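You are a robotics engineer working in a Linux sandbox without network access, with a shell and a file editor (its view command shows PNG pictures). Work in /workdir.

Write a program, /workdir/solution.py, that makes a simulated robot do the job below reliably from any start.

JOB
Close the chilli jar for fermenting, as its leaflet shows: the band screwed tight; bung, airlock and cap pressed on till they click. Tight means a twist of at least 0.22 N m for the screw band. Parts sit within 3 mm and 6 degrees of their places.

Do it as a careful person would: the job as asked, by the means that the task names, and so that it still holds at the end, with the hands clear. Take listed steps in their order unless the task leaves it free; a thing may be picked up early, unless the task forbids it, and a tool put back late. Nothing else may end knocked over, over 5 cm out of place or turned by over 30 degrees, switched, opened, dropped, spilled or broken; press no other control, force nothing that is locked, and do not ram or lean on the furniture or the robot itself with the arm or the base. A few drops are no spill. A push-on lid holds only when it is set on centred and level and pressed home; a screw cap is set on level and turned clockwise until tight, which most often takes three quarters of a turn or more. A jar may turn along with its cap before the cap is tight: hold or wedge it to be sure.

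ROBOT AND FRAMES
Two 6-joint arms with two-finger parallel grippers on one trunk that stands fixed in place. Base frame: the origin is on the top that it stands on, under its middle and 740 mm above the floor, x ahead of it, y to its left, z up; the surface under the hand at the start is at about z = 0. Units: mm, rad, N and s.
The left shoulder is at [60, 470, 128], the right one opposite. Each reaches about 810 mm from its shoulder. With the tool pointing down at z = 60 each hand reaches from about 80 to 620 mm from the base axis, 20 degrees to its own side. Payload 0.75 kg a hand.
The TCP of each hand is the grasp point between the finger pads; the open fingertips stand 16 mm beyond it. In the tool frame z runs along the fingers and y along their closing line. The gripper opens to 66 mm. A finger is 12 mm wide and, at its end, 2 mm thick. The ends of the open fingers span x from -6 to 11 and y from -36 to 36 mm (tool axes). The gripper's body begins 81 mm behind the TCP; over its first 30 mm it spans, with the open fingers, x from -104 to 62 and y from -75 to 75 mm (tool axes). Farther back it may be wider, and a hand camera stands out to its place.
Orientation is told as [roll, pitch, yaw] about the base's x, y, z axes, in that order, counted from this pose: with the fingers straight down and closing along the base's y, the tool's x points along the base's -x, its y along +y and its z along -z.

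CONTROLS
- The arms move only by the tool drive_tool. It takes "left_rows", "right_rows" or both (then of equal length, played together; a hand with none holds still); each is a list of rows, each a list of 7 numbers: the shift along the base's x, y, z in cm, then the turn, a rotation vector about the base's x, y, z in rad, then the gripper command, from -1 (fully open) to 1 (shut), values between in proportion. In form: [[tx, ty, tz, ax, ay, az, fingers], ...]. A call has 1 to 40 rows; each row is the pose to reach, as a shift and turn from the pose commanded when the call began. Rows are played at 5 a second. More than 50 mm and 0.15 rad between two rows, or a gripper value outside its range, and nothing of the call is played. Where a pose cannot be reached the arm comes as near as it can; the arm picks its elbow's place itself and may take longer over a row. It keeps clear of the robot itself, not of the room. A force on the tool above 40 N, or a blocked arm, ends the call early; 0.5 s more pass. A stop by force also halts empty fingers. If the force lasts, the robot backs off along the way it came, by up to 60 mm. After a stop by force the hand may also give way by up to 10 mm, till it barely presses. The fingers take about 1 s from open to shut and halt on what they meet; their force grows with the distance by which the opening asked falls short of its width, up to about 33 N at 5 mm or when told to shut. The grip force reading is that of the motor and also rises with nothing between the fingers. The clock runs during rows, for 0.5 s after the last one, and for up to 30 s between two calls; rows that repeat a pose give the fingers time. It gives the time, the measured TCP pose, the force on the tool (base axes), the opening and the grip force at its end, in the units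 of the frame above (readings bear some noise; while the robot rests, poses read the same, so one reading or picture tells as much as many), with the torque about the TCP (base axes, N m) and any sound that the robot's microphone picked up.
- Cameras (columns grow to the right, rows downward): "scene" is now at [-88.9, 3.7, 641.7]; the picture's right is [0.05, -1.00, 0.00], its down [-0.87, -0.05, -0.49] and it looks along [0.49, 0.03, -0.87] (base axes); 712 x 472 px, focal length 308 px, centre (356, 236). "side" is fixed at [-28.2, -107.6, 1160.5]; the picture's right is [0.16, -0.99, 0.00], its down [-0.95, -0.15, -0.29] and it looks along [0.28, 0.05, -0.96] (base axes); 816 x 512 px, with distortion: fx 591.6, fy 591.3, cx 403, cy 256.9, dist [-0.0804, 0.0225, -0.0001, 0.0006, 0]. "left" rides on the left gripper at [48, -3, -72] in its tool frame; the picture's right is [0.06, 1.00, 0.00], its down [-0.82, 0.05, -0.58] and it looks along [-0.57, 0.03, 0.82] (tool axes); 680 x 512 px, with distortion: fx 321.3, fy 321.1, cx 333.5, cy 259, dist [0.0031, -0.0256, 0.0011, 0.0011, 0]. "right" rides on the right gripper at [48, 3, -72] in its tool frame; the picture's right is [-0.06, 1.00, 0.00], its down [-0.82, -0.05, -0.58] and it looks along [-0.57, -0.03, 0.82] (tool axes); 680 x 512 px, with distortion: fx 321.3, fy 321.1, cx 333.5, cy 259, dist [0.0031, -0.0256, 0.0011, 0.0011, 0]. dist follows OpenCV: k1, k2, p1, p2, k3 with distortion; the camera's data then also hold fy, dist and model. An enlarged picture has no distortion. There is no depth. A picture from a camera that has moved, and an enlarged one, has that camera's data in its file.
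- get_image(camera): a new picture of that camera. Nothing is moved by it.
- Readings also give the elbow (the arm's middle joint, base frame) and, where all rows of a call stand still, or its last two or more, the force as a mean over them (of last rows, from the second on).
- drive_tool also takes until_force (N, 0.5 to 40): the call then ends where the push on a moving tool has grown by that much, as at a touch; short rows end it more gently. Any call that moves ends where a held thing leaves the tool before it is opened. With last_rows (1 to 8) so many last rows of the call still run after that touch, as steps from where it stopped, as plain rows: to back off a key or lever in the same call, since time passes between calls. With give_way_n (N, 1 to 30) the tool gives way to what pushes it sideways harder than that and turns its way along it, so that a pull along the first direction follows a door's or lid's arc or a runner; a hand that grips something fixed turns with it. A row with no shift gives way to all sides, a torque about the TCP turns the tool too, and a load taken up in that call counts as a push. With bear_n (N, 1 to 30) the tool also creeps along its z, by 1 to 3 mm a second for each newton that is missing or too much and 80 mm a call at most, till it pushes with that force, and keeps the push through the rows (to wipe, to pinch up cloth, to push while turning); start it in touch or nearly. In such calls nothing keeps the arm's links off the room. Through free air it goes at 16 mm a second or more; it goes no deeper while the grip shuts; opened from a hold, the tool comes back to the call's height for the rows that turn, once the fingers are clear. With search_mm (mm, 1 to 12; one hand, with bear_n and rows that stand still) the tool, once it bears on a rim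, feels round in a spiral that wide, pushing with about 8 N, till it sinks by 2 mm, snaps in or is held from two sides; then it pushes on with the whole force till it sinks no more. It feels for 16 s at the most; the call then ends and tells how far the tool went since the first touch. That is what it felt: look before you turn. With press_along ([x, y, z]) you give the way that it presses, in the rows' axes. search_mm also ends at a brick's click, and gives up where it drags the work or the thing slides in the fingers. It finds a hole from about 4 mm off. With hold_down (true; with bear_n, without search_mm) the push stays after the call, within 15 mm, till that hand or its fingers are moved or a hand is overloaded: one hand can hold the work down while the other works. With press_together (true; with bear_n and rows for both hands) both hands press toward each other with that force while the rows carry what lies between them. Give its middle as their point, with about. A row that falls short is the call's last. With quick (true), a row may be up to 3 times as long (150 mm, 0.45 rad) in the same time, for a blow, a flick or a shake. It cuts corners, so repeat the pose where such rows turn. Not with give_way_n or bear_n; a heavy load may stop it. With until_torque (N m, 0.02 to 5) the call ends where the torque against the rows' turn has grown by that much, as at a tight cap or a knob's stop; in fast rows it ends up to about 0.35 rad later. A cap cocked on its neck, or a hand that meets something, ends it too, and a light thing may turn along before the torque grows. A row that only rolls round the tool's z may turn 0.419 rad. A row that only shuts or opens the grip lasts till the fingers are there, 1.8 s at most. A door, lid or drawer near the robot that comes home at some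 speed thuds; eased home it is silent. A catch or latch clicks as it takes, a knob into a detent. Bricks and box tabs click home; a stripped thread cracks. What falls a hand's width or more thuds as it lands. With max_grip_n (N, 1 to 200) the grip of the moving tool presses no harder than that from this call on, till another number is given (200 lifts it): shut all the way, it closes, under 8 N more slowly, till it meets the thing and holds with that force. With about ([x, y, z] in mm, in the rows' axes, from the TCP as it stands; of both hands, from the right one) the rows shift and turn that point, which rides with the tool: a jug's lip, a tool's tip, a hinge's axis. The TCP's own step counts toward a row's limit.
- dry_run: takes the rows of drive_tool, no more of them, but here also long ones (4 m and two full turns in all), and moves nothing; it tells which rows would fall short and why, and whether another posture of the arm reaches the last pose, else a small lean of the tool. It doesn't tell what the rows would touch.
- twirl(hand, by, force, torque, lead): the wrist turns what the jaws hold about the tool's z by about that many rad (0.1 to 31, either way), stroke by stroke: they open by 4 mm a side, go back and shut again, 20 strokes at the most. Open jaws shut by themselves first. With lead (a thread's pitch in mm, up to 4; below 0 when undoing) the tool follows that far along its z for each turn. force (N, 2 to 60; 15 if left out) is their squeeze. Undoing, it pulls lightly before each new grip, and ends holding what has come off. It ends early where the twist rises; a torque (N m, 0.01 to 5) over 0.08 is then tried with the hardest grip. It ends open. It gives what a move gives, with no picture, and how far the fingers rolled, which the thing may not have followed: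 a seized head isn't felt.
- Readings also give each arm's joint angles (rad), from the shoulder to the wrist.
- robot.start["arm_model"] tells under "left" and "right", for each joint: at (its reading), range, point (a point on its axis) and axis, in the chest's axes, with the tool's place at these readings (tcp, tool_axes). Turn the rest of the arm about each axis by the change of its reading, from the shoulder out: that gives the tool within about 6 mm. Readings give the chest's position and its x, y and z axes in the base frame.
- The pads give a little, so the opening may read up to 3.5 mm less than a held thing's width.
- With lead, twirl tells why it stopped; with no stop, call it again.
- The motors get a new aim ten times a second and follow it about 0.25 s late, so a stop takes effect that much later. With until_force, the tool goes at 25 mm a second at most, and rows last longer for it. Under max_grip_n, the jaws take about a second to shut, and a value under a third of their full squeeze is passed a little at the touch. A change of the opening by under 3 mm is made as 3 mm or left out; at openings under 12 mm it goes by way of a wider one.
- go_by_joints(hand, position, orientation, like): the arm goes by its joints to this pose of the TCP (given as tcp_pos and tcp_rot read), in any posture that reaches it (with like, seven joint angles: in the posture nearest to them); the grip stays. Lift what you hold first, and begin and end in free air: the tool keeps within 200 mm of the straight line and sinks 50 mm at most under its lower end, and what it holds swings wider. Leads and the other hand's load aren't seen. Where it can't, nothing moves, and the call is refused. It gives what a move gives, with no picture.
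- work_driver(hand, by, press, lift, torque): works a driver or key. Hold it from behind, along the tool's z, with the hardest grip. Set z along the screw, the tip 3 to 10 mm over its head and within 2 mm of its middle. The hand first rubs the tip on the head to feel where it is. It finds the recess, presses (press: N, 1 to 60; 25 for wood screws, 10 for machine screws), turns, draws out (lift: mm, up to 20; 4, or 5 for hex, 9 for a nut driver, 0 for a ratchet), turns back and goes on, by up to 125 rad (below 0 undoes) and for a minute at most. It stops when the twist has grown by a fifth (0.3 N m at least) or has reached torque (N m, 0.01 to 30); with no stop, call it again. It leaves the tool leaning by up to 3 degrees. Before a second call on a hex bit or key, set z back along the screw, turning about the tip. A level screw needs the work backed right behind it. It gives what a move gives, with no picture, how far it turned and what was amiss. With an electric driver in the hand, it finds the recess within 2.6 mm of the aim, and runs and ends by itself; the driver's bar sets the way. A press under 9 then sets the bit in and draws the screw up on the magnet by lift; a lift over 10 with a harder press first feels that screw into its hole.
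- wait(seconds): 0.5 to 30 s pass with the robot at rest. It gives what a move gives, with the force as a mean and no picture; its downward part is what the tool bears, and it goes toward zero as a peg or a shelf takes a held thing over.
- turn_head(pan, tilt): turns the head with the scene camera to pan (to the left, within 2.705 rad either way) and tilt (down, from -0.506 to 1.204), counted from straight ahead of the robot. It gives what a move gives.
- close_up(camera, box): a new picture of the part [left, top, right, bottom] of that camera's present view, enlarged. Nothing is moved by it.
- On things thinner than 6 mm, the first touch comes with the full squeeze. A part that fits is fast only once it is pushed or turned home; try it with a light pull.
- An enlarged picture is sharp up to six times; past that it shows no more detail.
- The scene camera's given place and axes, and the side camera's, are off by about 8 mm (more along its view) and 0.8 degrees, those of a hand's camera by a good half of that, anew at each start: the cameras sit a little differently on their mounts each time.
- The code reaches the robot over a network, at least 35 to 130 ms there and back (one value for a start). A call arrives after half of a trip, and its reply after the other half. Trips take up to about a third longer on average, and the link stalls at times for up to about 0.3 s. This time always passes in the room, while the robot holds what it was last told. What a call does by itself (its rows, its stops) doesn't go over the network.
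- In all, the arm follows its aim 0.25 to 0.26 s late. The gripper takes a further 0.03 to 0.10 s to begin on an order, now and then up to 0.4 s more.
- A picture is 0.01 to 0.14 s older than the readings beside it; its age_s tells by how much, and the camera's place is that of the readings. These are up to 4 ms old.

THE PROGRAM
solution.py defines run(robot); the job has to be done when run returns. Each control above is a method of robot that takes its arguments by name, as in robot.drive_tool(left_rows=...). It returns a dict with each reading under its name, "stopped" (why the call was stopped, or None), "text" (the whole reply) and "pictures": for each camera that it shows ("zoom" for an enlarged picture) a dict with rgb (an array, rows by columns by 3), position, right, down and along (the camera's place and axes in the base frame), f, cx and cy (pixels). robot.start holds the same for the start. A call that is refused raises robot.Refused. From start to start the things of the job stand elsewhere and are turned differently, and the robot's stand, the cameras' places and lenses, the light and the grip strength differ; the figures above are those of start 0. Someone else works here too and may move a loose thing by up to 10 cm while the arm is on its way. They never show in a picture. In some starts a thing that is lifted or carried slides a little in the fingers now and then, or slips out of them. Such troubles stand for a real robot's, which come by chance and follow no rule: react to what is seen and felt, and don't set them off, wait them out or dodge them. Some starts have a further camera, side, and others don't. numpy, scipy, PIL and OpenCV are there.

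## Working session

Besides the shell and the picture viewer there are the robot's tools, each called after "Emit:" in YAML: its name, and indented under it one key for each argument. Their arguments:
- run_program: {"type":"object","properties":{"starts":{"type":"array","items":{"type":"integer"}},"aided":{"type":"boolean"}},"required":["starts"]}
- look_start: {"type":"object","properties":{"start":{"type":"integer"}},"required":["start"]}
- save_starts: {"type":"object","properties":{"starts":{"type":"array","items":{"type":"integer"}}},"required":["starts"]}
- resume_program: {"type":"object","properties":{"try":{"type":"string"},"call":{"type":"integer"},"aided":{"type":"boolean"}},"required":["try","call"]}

Start 0 reads:
time: 0.0
left_tcp_pos: [428.5, 418.1, 246.8]
left_tcp_rot: [0.002, 0.021, 0.0]
left_wrist_force: [0.3, -0.1, 0.1]
left_torque: [0.0, 0.01, 0.0]
left_grip_width: 65.9
left_grasp_force: 0.1
left_joint angles: [0.14, 0.059, 0.0, 1.436, 0.002, 1.669, 0.14]
left_elbow: [136.0, 459.2, 424.0]
right_tcp_pos: [300.2, -471.0, 323.8]
right_tcp_rot: [0.0, 0.019, 0.0]
right_wrist_force: [0.5, -0.5, 1.0]
right_torque: [0.01, -0.01, 0.04]
right_grip_width: 65.9
right_grasp_force: 0.1
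right_joint angles: [-0.005, -0.332, 0.0, 1.59, 0.0, 1.904, -0.005]
right_elbow: [18.9, -470.1, 431.0]
chest position: [-0.1, 0.0, 128.0]
chest axes: [[1.0, 0.0, 0.0], [0.0, 1.0, 0.0], [0.0, 0.0, 1.0]]
head pan, tilt: [0.052, 1.058]
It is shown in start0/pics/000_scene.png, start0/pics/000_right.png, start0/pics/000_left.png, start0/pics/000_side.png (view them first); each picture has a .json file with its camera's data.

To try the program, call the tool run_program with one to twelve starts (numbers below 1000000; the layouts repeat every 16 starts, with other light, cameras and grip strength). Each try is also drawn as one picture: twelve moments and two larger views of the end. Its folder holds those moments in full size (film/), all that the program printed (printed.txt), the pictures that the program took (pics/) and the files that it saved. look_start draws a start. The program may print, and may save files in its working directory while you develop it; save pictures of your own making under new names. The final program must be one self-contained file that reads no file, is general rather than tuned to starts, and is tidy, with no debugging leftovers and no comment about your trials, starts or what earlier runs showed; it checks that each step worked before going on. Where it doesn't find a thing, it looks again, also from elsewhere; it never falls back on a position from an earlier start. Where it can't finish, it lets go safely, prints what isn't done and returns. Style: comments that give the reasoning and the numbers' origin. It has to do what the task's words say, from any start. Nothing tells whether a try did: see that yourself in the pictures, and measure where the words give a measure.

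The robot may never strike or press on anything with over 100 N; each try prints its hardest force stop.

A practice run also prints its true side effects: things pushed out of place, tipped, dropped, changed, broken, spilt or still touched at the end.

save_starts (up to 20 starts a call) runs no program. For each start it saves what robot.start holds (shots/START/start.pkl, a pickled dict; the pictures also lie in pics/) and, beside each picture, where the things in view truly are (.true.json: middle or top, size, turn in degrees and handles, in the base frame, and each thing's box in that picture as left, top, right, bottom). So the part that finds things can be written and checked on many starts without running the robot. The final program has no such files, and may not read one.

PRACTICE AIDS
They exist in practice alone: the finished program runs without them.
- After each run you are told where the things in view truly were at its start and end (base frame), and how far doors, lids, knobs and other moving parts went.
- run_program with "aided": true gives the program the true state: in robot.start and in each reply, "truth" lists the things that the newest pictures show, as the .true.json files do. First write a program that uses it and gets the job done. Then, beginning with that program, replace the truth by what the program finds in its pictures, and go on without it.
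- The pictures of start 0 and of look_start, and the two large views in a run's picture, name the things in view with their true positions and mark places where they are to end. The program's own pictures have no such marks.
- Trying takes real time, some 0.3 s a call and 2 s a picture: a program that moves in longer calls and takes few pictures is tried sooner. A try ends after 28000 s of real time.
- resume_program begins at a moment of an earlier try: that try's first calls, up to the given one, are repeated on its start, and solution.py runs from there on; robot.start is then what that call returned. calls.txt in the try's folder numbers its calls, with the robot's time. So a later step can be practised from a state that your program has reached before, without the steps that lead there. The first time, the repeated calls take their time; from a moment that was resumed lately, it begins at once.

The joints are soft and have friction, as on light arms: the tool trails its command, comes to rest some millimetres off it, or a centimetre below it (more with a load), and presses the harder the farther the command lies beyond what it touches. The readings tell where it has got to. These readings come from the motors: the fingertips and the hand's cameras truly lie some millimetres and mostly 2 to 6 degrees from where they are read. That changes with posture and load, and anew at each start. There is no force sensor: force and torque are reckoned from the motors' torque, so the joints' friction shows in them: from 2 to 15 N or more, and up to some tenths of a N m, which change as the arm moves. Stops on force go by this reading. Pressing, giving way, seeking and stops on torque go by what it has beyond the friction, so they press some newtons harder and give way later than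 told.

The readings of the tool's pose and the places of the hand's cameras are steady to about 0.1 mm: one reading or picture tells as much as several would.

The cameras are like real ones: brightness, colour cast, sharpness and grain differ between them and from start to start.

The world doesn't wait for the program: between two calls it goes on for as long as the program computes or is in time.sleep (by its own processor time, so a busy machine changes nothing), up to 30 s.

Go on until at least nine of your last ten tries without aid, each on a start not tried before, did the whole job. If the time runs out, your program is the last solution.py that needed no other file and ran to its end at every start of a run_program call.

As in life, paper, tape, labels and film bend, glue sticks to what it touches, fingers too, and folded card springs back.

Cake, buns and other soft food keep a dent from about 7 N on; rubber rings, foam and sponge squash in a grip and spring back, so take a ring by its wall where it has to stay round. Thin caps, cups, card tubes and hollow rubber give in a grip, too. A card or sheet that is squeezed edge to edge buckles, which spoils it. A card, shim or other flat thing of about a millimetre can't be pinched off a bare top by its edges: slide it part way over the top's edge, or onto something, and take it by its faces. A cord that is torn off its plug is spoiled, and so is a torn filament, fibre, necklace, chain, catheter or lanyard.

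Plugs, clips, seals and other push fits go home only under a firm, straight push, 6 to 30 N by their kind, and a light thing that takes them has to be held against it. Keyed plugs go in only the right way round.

```bash
cd /workdir; ls -laR . | head -50; nproc; free -g; python3 -c "import numpy, scipy, cv2, PIL; print(numpy.__version__, scipy.__version__, cv2.__version__, PIL.__version__)"; python3 --version
```

```text
.:
total 16
drwxr-xr-x  4 agent agent 4096 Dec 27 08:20 .
drwxr-xr-x 22 root  root  4096 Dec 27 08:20 ..
drwxr-xr-x  2 agent agent 4096 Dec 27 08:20 pics
drwxr-xr-x  3 agent agent 4096 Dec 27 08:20 start0

./pics:
total 8
drwxr-xr-x 2 agent agent 4096 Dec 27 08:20 .
drwxr-xr-x 4 agent agent 4096 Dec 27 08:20 ..

./start0:
total 12
drwxr-xr-x 3 agent agent 4096 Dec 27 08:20 .
drwxr-xr-x 4 agent agent 4096 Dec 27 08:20 ..
drwxr-xr-x 2 agent agent 4096 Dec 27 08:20 pics

./start0/pics:
total 2104
drwxr-xr-x 2 agent agent   4096 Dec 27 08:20 .
drwxr-xr-x 3 agent agent   4096 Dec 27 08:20 ..
-rw-r--r-- 1 agent agent    271 Jan  1  1970 000_left.json
-rw-r--r-- 1 agent agent 522728 Jan  1  1970 000_left.png
-rw-r--r-- 1 agent agent    275 Jan  1  1970 000_right.json
-rw-r--r-- 1 agent agent 512535 Jan  1  1970 000_right.png
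-rw-r--r-- 1 agent agent    192 Jan  1  1970 000_scene.json
-rw-r--r-- 1 agent agent 517955 Jan  1  1970 000_scene.png
-rw-r--r-- 1 agent agent    276 Jan  1  1970 000_side.json
-rw-r--r-- 1 agent agent 566986 Jan  1  1970 000_side.png
2
               total        used        free      shared  buff/cache   available
Mem:               3           0           3           0           0           3
Swap:              0           0           0
2.3.5 1.16.1 4.12.0 12.3.0
Python 3.13.15
```

View /workdir/start0/pics/000_scene.png

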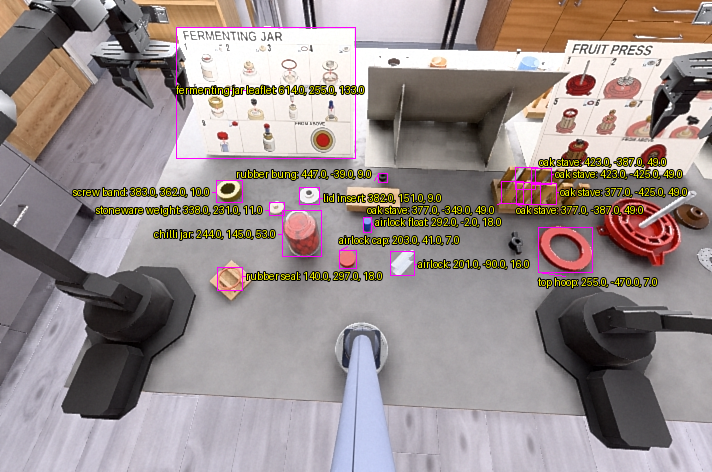

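View /workdir/start0/pics/000_side.png

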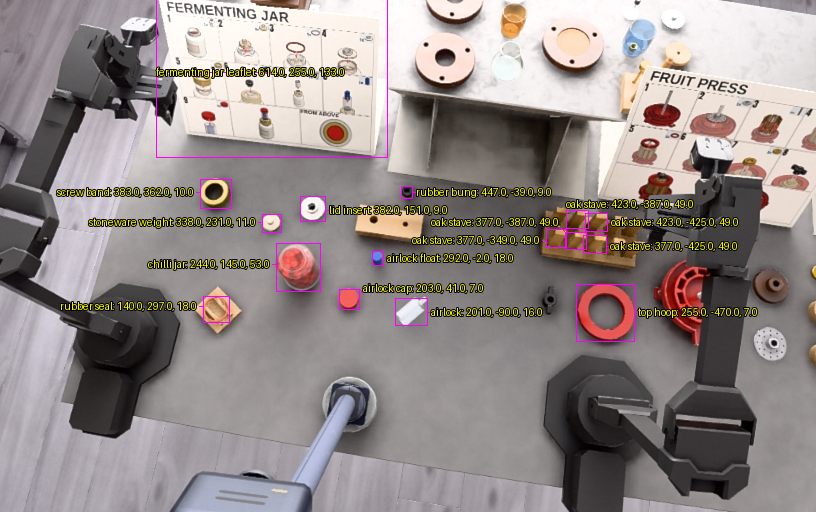

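View /workdir/start0/pics/000_left.png

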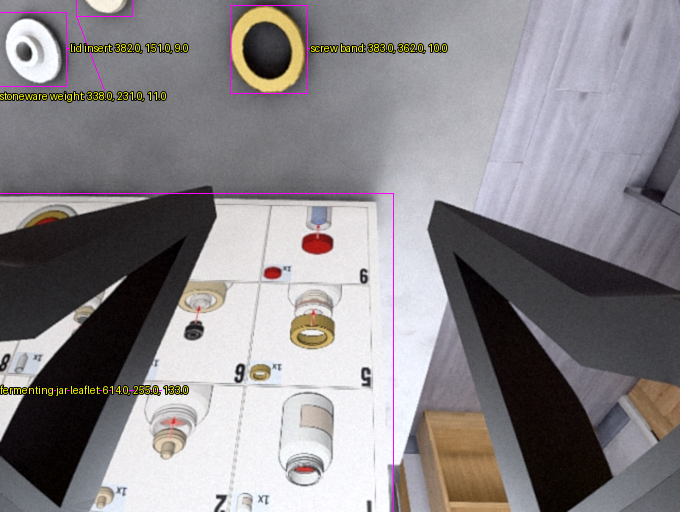

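View /workdir/start0/pics/000_right.png

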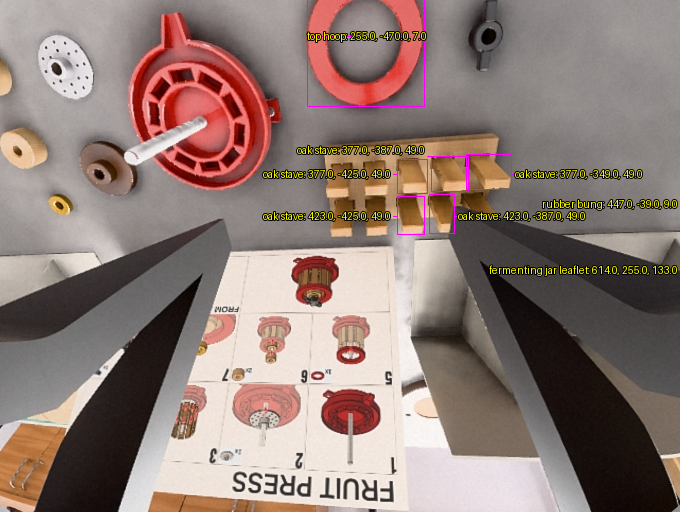

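Emit:
save_starts:
  starts: [0,1,2,3,4,5,6,7,8,9,10,11,12,13,14,15]

```text
shots/0: start.pkl, pics/000_scene.true.json, pics/000_right.true.json, pics/000_left.true.json, pics/000_side.true.json
shots/1: start.pkl, pics/000_scene.true.json, pics/000_right.true.json, pics/000_left.true.json, pics/000_side.true.json
shots/2: start.pkl, pics/000_scene.true.json, pics/000_right.true.json, pics/000_left.true.json, pics/000_side.true.json
shots/3: start.pkl, pics/000_scene.true.json, pics/000_right.true.json, pics/000_left.true.json, pics/000_side.true.json
shots/4: start.pkl, pics/000_scene.true.json, pics/000_right.true.json, pics/000_left.true.json, pics/000_side.true.json
shots/5: start.pkl, pics/000_scene.true.json, pics/000_right.true.json, pics/000_left.true.json, pics/000_side.true.json
shots/6: start.pkl, pics/000_scene.true.json, pics/000_right.true.json, pics/000_left.true.json, pics/000_side.true.json
shots/7: start.pkl, pics/000_scene.true.json, pics/000_right.true.json, pics/000_left.true.json, pics/000_side.true.json
shots/8: start.pkl, pics/000_scene.true.json, pics/000_right.true.json, pics/000_left.true.json, pics/000_side.true.json
shots/9: start.pkl, pics/000_scene.true.json, pics/000_right.true.json, pics/000_left.true.json, pics/000_side.true.json
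shots/10: start.pkl, pics/000_scene.true.json, pics/000_right.true.json, pics/000_left.true.json, pics/000_side.true.json
shots/11: start.pkl, pics/000_scene.true.json, pics/000_right.true.json, pics/000_left.true.json, pics/000_side.true.json
shots/12: start.pkl, pics/000_scene.true.json, pics/000_right.true.json, pics/000_left.true.json, pics/000_side.true.json
shots/13: start.pkl, pics/000_scene.true.json, pics/000_right.true.json, pics/000_left.true.json, pics/000_side.true.json
shots/14: start.pkl, pics/000_scene.true.json, pics/000_right.true.json, pics/000_left.true.json, pics/000_side.true.json
shots/15: start.pkl, pics/000_scene.true.json, pics/000_right.true.json, pics/000_left.true.json, pics/000_side.true.json
```

```bash
cd /workdir; cat start0/pics/*.json; echo; ls -R shots | head -40
```

```text
{"position": [382.4, 415.6, 320.3], "right": [-0.06, 0.9982, 0.0035], "down": [0.8289, 0.0479, 0.5572], "along": [0.5561, 0.0363, -0.8303], "f": 321.3, "cx": 333.5, "cy": 259.0, "fy": 321.1, "dist": [0.0031, -0.0256, 0.0011, 0.0011, 0], "model": "radial", "age_s": 0.101}{"position": [253.8, -467.6, 396.9], "right": [0.0602, 0.9982, 0.0005], "down": [0.8279, -0.0502, 0.5586], "along": [0.5577, -0.0332, -0.8294], "f": 321.3, "cx": 333.5, "cy": 259.0, "fy": 321.1, "dist": [0.0031, -0.0256, 0.0011, 0.0011, 0], "model": "radial", "age_s": 0.105}{"position": [-88.9, 3.7, 641.7], "right": [0.0518, -0.9987, 0.0], "down": [-0.8698, -0.0451, -0.4913], "along": [0.4906, 0.0255, -0.871], "f": 307.7, "cx": 356.0, "cy": 236.0, "age_s": 0.127}{"position": [-28.2, -107.6, 1160.5], "right": [0.1616, -0.9869, 0.0], "down": [-0.9459, -0.1549, -0.2851], "along": [0.2814, 0.0461, -0.9585], "f": 591.6, "cx": 403.0, "cy": 256.9, "fy": 591.3, "dist": [-0.0804, 0.0225, -0.0001, 0.0006, 0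], "model": "radial", "age_s": 0.112}
shots:
0
1
10
11
12
13
14
15
2
3
4
5
6
7
8
9

shots/0:
pics
start.pkl

shots/0/pics:
000_left.json
000_left.png
000_left.true.json
000_right.json
000_right.png
000_right.true.json
000_scene.json
000_scene.png
000_scene.true.json
000_side.json
000_side.png
000_side.true.json

shots/1:
pics
start.pkl
```

```bash
cd /workdir; cat shots/0/pics/000_scene.true.json; echo; python3 -c "
import pickle
d=pickle.load(open('shots/0/start.pkl','rb'))
for k,v in d.items():
    if k=='pictures':
        for c,p in v.items(): print(c,{a:(b if a!='rgb' else b.shape) for a,b in p.items()})
    else: print(k,repr(v))
"
```

```text
{"time_s": 0.0, "things": [{"name": "chilli jar", "centre": [244.0, 145.0, 53.0], "size": [76.0, 76.0, 106.0], "yaw": 110.0, "tilt": 0, "foot_top_z": [0.0, 107.0], "box": [282, 210, 321, 256]}, {"name": "stoneware weight", "centre": [338.0, 231.0, 11.0], "size": [37.0, 37.0, 22.0], "yaw": -140.0, "tilt": 0, "foot_top_z": [0.0, 22.0], "box": [269, 202, 284, 215]}, {"name": "rubber seal", "centre": [140.0, 297.0, 18.0], "size": [52.0, 52.0, 4.0], "yaw": 55.0, "tilt": 0, "foot_top_z": [16.0, 20.0], "box": [217, 267, 242, 290]}, {"name": "lid insert", "centre": [382.0, 151.0, 9.0], "size": [52.0, 52.0, 17.0], "yaw": -54.0, "tilt": 0, "foot_top_z": [0.0, 17.0], "box": [299, 187, 319, 204]}, {"name": "airlock float", "centre": [292.0, -2.0, 18.0], "size": [20.0, 20.0, 36.0], "yaw": -159.0, "tilt": 0, "foot_top_z": [0.0, 36.0], "box": [363, 217, 371, 232]}, {"name": "screw band", "centre": [383.0, 362.0, 10.0], "size": [60.0, 60.0, 20.0], "yaw": -52.0, "tilt": 0, "foot_top_z": [0.0, 20.0], "box": [216, 180, 242, 202]}, {"name": "rubber bung", "centre": [447.0, -39.0, 9.0], "size": [23.0, 23.0, 18.0], "yaw": 165.0, "tilt": 0, "foot_top_z":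 [0.0, 18.0], "box": [378, 173, 387, 182]}, {"name": "airlock", "centre": [201.0, -90.0, 16.0], "size": [32.0, 32.0, 66.0], "yaw": -40.0, "tilt": 90, "foot_top_z": [0.0, 32.0], "box": [390, 251, 414, 275]}, {"name": "airlock cap", "centre": [203.0, 41.0, 7.0], "size": [39.0, 39.0, 13.0], "yaw": -119.0, "tilt": 0, "foot_top_z": [0.0, 13.0], "box": [339, 250, 356, 268]}, {"name": "oak stave", "centre": [377.0, -425.0, 49.0], "size": [10.0, 22.0, 85.0], "yaw": 180.0, "tilt": 0, "foot_top_z": [6.0, 91.0], "box": [531, 183, 556, 204]}, {"name": "fermenting jar leaflet", "centre": [614.0, 255.0, 133.0], "size": [420.0, 193.0, 265.0], "yaw": -89.0, "tilt": 0, "foot_top_z": [0.0, 265.0], "box": [176, 27, 355, 158]}, {"name": "oak stave", "centre": [377.0, -387.0, 49.0], "size": [10.0, 22.0, 85.0], "yaw": 180.0, "tilt": 0, "foot_top_z": [6.0, 91.0], "box": [516, 182, 540, 204]}, {"name": "oak stave", "centre": [423.0, -425.0, 49.0], "size": [10.0, 22.0, 85.0], "yaw": 180.0, "tilt": 0, "foot_top_z": [6.0, 91.0], "box": [531, 168, 551, 184]}, {"name": "oak stave", "centre": [377.0, -349.0, 49.0], "size": [10.0, 22.0, 85.0], "yaw": 180.0, "tilt": 0, "foot_top_z": [6.0, 91.0], "box": [501, 181, 523, 203]}, {"name": "oak stave", "centre": [423.0, -387.0, 49.0], "size": [10.0, 22.0, 85.0], "yaw": 180.0, "tilt": 0, "foot_top_z": [6.0, 91.0], "box": [515, 167, 535, 189]}, {"name": "top hoop", "centre": [255.0, -470.0, 7.0], "size": [113.0, 113.0, 13.0], "yaw": 90.0, "tilt": 0, "foot_top_z": [0.0, 13.0], "box": [538, 227, 592, 272]}]}
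stopped None
text 'time: 0.0\nleft_tcp_pos: [428.5, 418.1, 246.8]\nleft_tcp_rot: [0.002, 0.021, 0.0]\nleft_wrist_force: [0.3, -0.1, 0.1]\nleft_torque: [0.0, 0.01, 0.0]\nleft_grip_width: 65.9\nleft_grasp_force: 0.1\nleft_joint angles: [0.14, 0.059, 0.0, 1.436, 0.002, 1.669, 0.14]\nleft_elbow: [136.0, 459.2, 424.0]\nright_tcp_pos: [300.2, -471.0, 323.8]\nright_tcp_rot: [0.0, 0.019, 0.0]\nright_wrist_force: [0.5, -0.5, 1.0]\nright_torque: [0.01, -0.01, 0.04]\nright_grip_width: 65.9\nright_grasp_force: 0.1\nright_joint angles: [-0.005, -0.332, 0.0, 1.59, 0.0, 1.904, -0.005]\nright_elbow: [18.9, -470.1, 431.0]\nchest position: [-0.1, 0.0, 128.0]\nchest axes: [[1.0, 0.0, 0.0], [0.0, 1.0, 0.0], [0.0, 0.0, 1.0]]\nhead pan, tilt: [0.052, 1.058]'
time 0.0
left_tcp_pos [428.5, 418.1, 246.8]
left_tcp_rot [0.002, 0.021, 0.0]
left_wrist_force [0.3, -0.1, 0.1]
left_torque [0.0, 0.01, 0.0]
left_grip_width 65.9
left_grasp_force 0.1
left_joint angles [0.14, 0.059, 0.0, 1.436, 0.002, 1.669, 0.14]
left_elbow [136.0, 459.2, 424.0]
right_tcp_pos [300.2, -471.0, 323.8]
right_tcp_rot [0.0, 0.019, 0.0]
right_wrist_force [0.5, -0.5, 1.0]
right_torque [0.01, -0.01, 0.04]
right_grip_width 65.9
right_grasp_force 0.1
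right_joint angles [-0.005, -0.332, 0.0, 1.59, 0.0, 1.904, -0.005]
right_elbow [18.9, -470.1, 431.0]
chest position [-0.1, 0.0, 128.0]
chest axes [[1.0, 0.0, 0.0], [0.0, 1.0, 0.0], [0.0, 0.0, 1.0]]
head pan, tilt [0.052, 1.058]
scene {'position': array([-88.9,   3.7, 641.7]), 'right': array([ 0.0518, -0.9987,  0.    ]), 'down': array([-0.8698, -0.0451, -0.4913]), 'along': array([ 0.4906,  0.0255, -0.871 ]), 'f': 307.7, 'cx': 356.0, 'cy': 236.0, 'age_s': 0.127, 'rgb': (472, 712, 3)}
right {'position': array([ 253.8, -467.6,  396.9]), 'right': array([6.020e-02, 9.982e-01, 5.000e-04]), 'down': array([ 0.8279, -0.0502,  0.5586]), 'along': array([ 0.5577, -0.0332, -0.8294]), 'f': 321.3, 'cx': 333.5, 'cy': 259.0, 'fy': 321.1, 'dist': array([ 0.0031, -0.0256,  0.0011,  0.0011,  0.    ]), 'model': 'radial', 'age_s': 0.105, 'rgb': (512, 680, 3)}
left {'position': array([382.4, 415.6, 320.3]), 'right': array([-0.06  ,  0.9982,  0.0035]), 'down': array([0.8289, 0.0479, 0.5572]), 'along': array([ 0.5561,  0.0363, -0.8303]), 'f': 321.3, 'cx': 333.5, 'cy': 259.0, 'fy': 321.1, 'dist': array([ 0.0031, -0.0256,  0.0011,  0.0011,  0.    ]), 'model': 'radial', 'age_s': 0.101, 'rgb': (512, 680, 3)}
side {'position': array([ -28.2, -107.6, 1160.5]), 'right': array([ 0.1616, -0.9869,  0.    ]), 'down': array([-0.9459, -0.1549, -0.2851]), 'along': array([ 0.2814,  0.0461, -0.9585]), 'f': 591.6, 'cx': 403.0, 'cy': 256.9, 'fy': 591.3, 'dist': array([-0.0804,  0.0225, -0.0001,  0.0006,  0.    ]), 'model': 'radial', 'age_s': 0.112, 'rgb': (512, 816, 3)}
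arm_model {'left': {'at': [0.13945, 0.05917, 0.0, 1.43606, 0.00122, 1.66784, 0.13928], 'range': [[-3.05433, 3.05433], [-1.81514, 1.22173], [0.0, 0.0], [0.03491, 3.10669], [-3.05433, 3.05433], [-1.8326, 2.19911], [-3.05433, 3.05433]], 'point': [[60.0, 470.0, -48.0], [60.0, 470.0, 0.0], [60.0, 470.0, 0.0], [136.4, 459.3, 296.0], [333.9, 431.5, 311.1], [432.7, 417.7, 318.6], [430.4, 417.9, 213.9]], 'axis': [[0.0, 0.0, -1.0], [0.1391, 0.9903, 0.0], [0.0, 0.0, 0.0], [0.1391, 0.9903, 0.0], [-0.9875, 0.1387, -0.0755], [0.1391, 0.9903, -0.0013], [0.0215, -0.0017, 0.9998]], 'slides': [False, False, False, False, False, False, False], 'tcp': [428.5, 418.0, 118.9], 'tool_axes': [[-0.9998, -0.0004, 0.0207], [-0.0004, 1.0, 0.0017], [-0.0207, 0.0017, -0.9998]]}, 'right': {'at': [-0.00454, -0.33196, 0.0, 1.58947, 0.00087, 1.90328, -0.00471], 'range': [[-3.05433, 3.05433], [-1.81514, 1.22173], [0.0, 0.0], [0.03491, 3.10669], [-3.05433, 3.05433], [-1.8326, 2.19911], [-3.05433, 3.05433]], 'point': [[60.0, -470.0, -48.0], [60.0, -470.0, 0.0], [60.0, -470.0, 0.0], [18.5, -469.8, 303.1], [208.8, -470.7, 364.7], [303.9, -471.1, 395.5], [301.9, -471.0, 290.8]], 'axis': [[0.0, 0.0, 1.0], [0.0045, 1.0, 0.0], [0.0, 0.0, 0.0], [0.0045, 1.0, 0.0], [0.9513, -0.0043, 0.3081], [0.0042, 1.0, 0.0008], [-0.0193, 0.0009, -0.9998]], 'slides': [False, False, False, False, False, False, False], 'tcp': [300.2, -470.9, 195.8], 'tool_axes': [[-0.9998, 0.0003, 0.0185], [0.0003, 1.0, 0.0009], [-0.0185, 0.0009, -0.9998]]}}
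```

```bash
cd /workdir; cat > solution.py <<'E'
from PIL import Image
def run(robot):
    print(robot.start.keys())
    n=0
    for box in ([175,25,360,160],[175,25,270,95],[265,25,360,95],[175,85,270,160],[265,85,360,160],[205,165,325,245],[200,240,290,300],[325,165,425,235],[325,225,425,290]):
        r=robot.close_up(camera='scene',box=box)
        print(r['text'])
        print({k:(v if k!='rgb' else v.shape) for k,v in r['pictures']['zoom'].items()})
    print(r.keys())
E
```

```text
(no output)
```

Emit:
run_program:
  starts: [0]
  aided: true

```text
start 0: the program ran to its end; ended at 1 s after 9 calls; force stops 0; side effects: none; picture: runs/002_start0/film.png
truly, at the start (base frame, mm): chilli jar middle [244.0, 145.0, 53.0], turned 110.0 degrees; stoneware weight middle [338.0, 231.0, 11.0], turned -140.0 degrees; rubber seal middle [140.0, 297.0, 18.0], turned 55.0 degrees; lid insert middle [382.0, 151.0, 9.0], turned -54.0 degrees; airlock float middle [292.0, -2.0, 18.0], turned -159.0 degrees; screw band middle [383.0, 362.0, 10.0], turned -52.0 degrees; rubber bung middle [447.0, -39.0, 9.0], turned 165.0 degrees; airlock middle [201.0, -90.0, 16.0], turned -40.0 degrees; airlock cap middle [203.0, 41.0, 7.0], turned -119.0 degrees; oak stave middle [377.0, -425.0, 49.0], turned 180.0 degrees; fermenting jar leaflet middle [614.0, 255.0, 133.0], turned -89.0 degrees; oak stave middle [377.0, -387.0, 49.0], turned 180.0 degrees; oak stave middle [423.0, -425.0, 49.0], turned 180.0 degrees; oak stave middle [377.0, -349.0, 49.0], turned 180.0 degrees; oak stave middle [423.0, -387.0, 49.0], turned 180.0 degrees; top hoop middle [255.0, -470.0, 7.0], turned 90.0 degrees
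truly, at the end (base frame, mm): chilli jar middle [244.0, 145.0, 53.0], turned 110.0 degrees; stoneware weight middle [338.0, 231.0, 11.0], turned -140.0 degrees; rubber seal middle [140.0, 297.0, 18.0], turned 55.0 degrees; lid insert middle [382.0, 151.0, 9.0], turned -54.0 degrees; airlock float middle [292.0, -2.0, 18.0], turned -159.0 degrees; screw band middle [383.0, 362.0, 10.0], turned -52.0 degrees; rubber bung middle [447.0, -39.0, 9.0], turned 165.0 degrees; airlock middle [201.0, -90.0, 16.0], turned -40.0 degrees; airlock cap middle [203.0, 41.0, 7.0], turned -119.0 degrees; oak stave middle [377.0, -425.0, 49.0], turned 180.0 degrees; fermenting jar leaflet middle [614.0, 255.0, 133.0], turned -89.0 degrees; oak stave middle [377.0, -387.0, 49.0], turned 180.0 degrees; oak stave middle [423.0, -425.0, 49.0], turned 180.0 degrees; oak stave middle [377.0, -349.0, 49.0], turned 180.0 degrees; oak stave middle [423.0, -387.0, 49.0], turned 180.0 degrees; top hoop middle [255.0, -470.0, 7.0], turned 90.0 degrees
times; it has an f, cx and cy of its own
{'position': array([-88.9,   3.7, 641.7]), 'right': array([ 0.0518, -0.9987,  0.    ]), 'down': array([-0.8698, -0.0451, -0.4913]), 'along': array([ 0.4906,  0.0255, -0.871 ]), 'f': 2074.7, 'cx': 1256.2, 'cy': 1422.7, 'age_s': 0.111, 'rgb': (472, 712, 3)}
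6.74 times; it has an f, cx and cy of its own
{'position': array([-88.9,   3.7, 641.7]), 'right': array([ 0.0518, -0.9987,  0.    ]), 'down': array([-0.8698, -0.0451, -0.4913]), 'along': array([ 0.4906,  0.0255, -0.871 ]), 'f': 2074.7, 'cx': 649.3, 'cy': 1422.7, 'age_s': 0.104, 'rgb': (472, 712, 3)}
6.29 times; it has an f, cx and cy of its own
{'position': array([-88.9,   3.7, 641.7]), 'right': array([ 0.0518, -0.9987,  0.    ]), 'down': array([-0.8698, -0.0451, -0.4913]), 'along': array([ 0.4906,  0.0255, -0.871 ]), 'f': 1936.4, 'cx': 1196.2, 'cy': 950.3, 'age_s': 0.098, 'rgb': (472, 712, 3)}
6.29 times; it has an f, cx and cy of its own
{'position': array([-88.9,   3.7, 641.7]), 'right': array([ 0.0518, -0.9987,  0.    ]), 'down': array([-0.8698, -0.0451, -0.4913]), 'along': array([ 0.4906,  0.0255, -0.871 ]), 'f': 1936.4, 'cx': 629.8, 'cy': 950.3, 'age_s': 0.101, 'rgb': (472, 712, 3)}
5.90 times; it has an f, cx and cy of its own
{'position': array([-88.9,   3.7, 641.7]), 'right': array([ 0.0518, -0.9987,  0.    ]), 'down': array([-0.8698, -0.0451, -0.4913]), 'along': array([ 0.4906,  0.0255, -0.871 ]), 'f': 1815.4, 'cx': 892.9, 'cy': 418.9, 'age_s': 0.128, 'rgb': (472, 712, 3)}
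7.87 times; it has an f, cx and cy of its own
{'position': array([-88.9,   3.7, 641.7]), 'right': array([ 0.0518, -0.9987,  0.    ]), 'down': array([-0.8698, -0.0451, -0.4913]), 'along': array([ 0.4906,  0.0255, -0.871 ]), 'f': 2420.5, 'cx': 1229.2, 'cy': -31.5, 'age_s': 0.121, 'rgb': (472, 712, 3)}
6.74 times; it has an f, cx and cy of its own
{'position': array([-88.9,   3.7, 641.7]), 'right': array([ 0.0518, -0.9987,  0.    ]), 'down': array([-0.8698, -0.0451, -0.4913]), 'along': array([ 0.4906,  0.0255, -0.871 ]), 'f': 2074.7, 'cx': 227.9, 'cy': 478.7, 'age_s': 0.115, 'rgb': (472, 712, 3)}
7.12 times; it has an f, cx and cy of its own
{'position': array([-88.9,   3.7, 641.7]), 'right': array([ 0.0518, -0.9987,  0.    ]), 'down': array([-0.8698, -0.0451, -0.4913]), 'along': array([ 0.4906,  0.0255, -0.871 ]), 'f': 2190.8, 'cx': 220.7, 'cy': 82.9, 'age_s': 0.108, 'rgb': (472, 712, 3)}
dict_keys(['stopped', 'text', '7.12 times; it has an f, cx and cy of its own', 'truth', 'pictures'])
```

```bash
cd /workdir; ls -R runs/002_start0; cat runs/002_start0/calls.txt; head -c 1500 runs/002_start0/printed.txt
```

```text
runs/002_start0:
calls.txt
film
film.png
pics
printed.txt
solution.py

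runs/002_start0/film:
00_0s.png
01_0s.png
02_0s.png
03_0s.png
04_0s.png
05_0s.png
06_1s.png
07_1s.png
08_1s.png
09_1s.png
10_1s.png
11_1s.png

runs/002_start0/pics:
000_left.json
000_left.png
000_right.json
000_right.png
000_scene.json
000_scene.png
000_side.json
000_side.png
001_zoom.json
001_zoom.png
002_zoom.json
002_zoom.png
003_zoom.json
003_zoom.png
004_zoom.json
004_zoom.png
005_zoom.json
005_zoom.png
006_zoom.json
006_zoom.png
007_zoom.json
007_zoom.png
008_zoom.json
008_zoom.png
009_zoom.json
009_zoom.png
1 0.1 s close_up
2 0.1 s close_up
3 0.2 s close_up
4 0.3 s close_up
5 0.3 s close_up
6 0.4 s close_up
7 0.5 s close_up
8 0.5 s close_up
9 0.6 s close_up
dict_keys(['stopped', 'text', 'time', 'left_tcp_pos', 'left_tcp_rot', 'left_wrist_force', 'left_torque', 'left_grip_width', 'left_grasp_force', 'left_joint angles', 'left_elbow', 'right_tcp_pos', 'right_tcp_rot', 'right_wrist_force', 'right_torque', 'right_grip_width', 'right_grasp_force', 'right_joint angles', 'right_elbow', 'chest position', 'chest axes', 'head pan, tilt', 'truth', 'pictures', 'arm_model'])
3.50 times; it has an f, cx and cy of its own
{'position': array([-88.9,   3.7, 641.7]), 'right': array([ 0.0518, -0.9987,  0.    ]), 'down': array([-0.8698, -0.0451, -0.4913]), 'along': array([ 0.4906,  0.0255, -0.871 ]), 'f': 1075.8, 'cx': 665.4, 'cy': 737.7, 'age_s': 0.108, 'rgb': (472, 712, 3)}
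6.74 times; it has an f, cx and cy of its own
{'position': array([-88.9,   3.7, 641.7]), 'right': array([ 0.0518, -0.9987,  0.    ]), 'down': array([-0.8698, -0.0451, -0.4913]), 'along': array([ 0.4906,  0.0255, -0.871 ]), 'f': 2074.7, 'cx': 1256.2, 'cy': 1422.7, 'age_s': 0.111, 'rgb': (472, 712, 3)}
6.74 times; it has an f, cx and cy of its own
{'position': array([-88.9,   3.7, 641.7]), 'right': array([ 0.0518, -0.9987,  0.    ]), 'down': array([-0.8698, -0.0451, -0.4913]), 'along': array([ 0.4906,  0.0255, -0.871 ]), 'f': 2074.7, 'cx': 649.3, 'cy': 1422.7, 'age_s': 0.104, 'rgb': (472, 712, 3)}
6.29 times; it has an f, cx and cy of its own
{'position': array([-88.9,   3.7, 641.7]), 'right': array([ 0.0518, -0.9987,  0.    ]), 'down': array([-0.8698, -0.0451, -0.4913]), 'along
```

```bash
cd /workdir; mkdir -p tmp; cat > mont.py <<'E'
import sys
from PIL import Image
def mont(files,out,cols=2,scale=1.0):
    ims=[Image.open(f).convert('RGB') if isinstance(f,str) else f for f in files]
    ims=[i.resize((int(i.width*scale),int(i.height*scale)),Image.LANCZOS) for i in ims]
    w=max(i.width for i in ims);h=max(i.height for i in ims)
    rows=(len(ims)+cols-1)//cols
    M=Image.new('RGB',(w*cols,h*rows))
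    for k,i in enumerate(ims): M.paste(i,((k%cols)*w,(k//cols)*h))
    M.save(out)
if __name__=='__main__':
    mont(sys.argv[4:],sys.argv[1],int(sys.argv[2]),float(sys.argv[3]))
E
python3 mont.py tmp/a.png 2 1 runs/002_start0/pics/00[2345]_zoom.png;python3 mont.py tmp/b.png 2 1 runs/002_start0/pics/00[6789]_zoom.png
```

```text
(no output)
```

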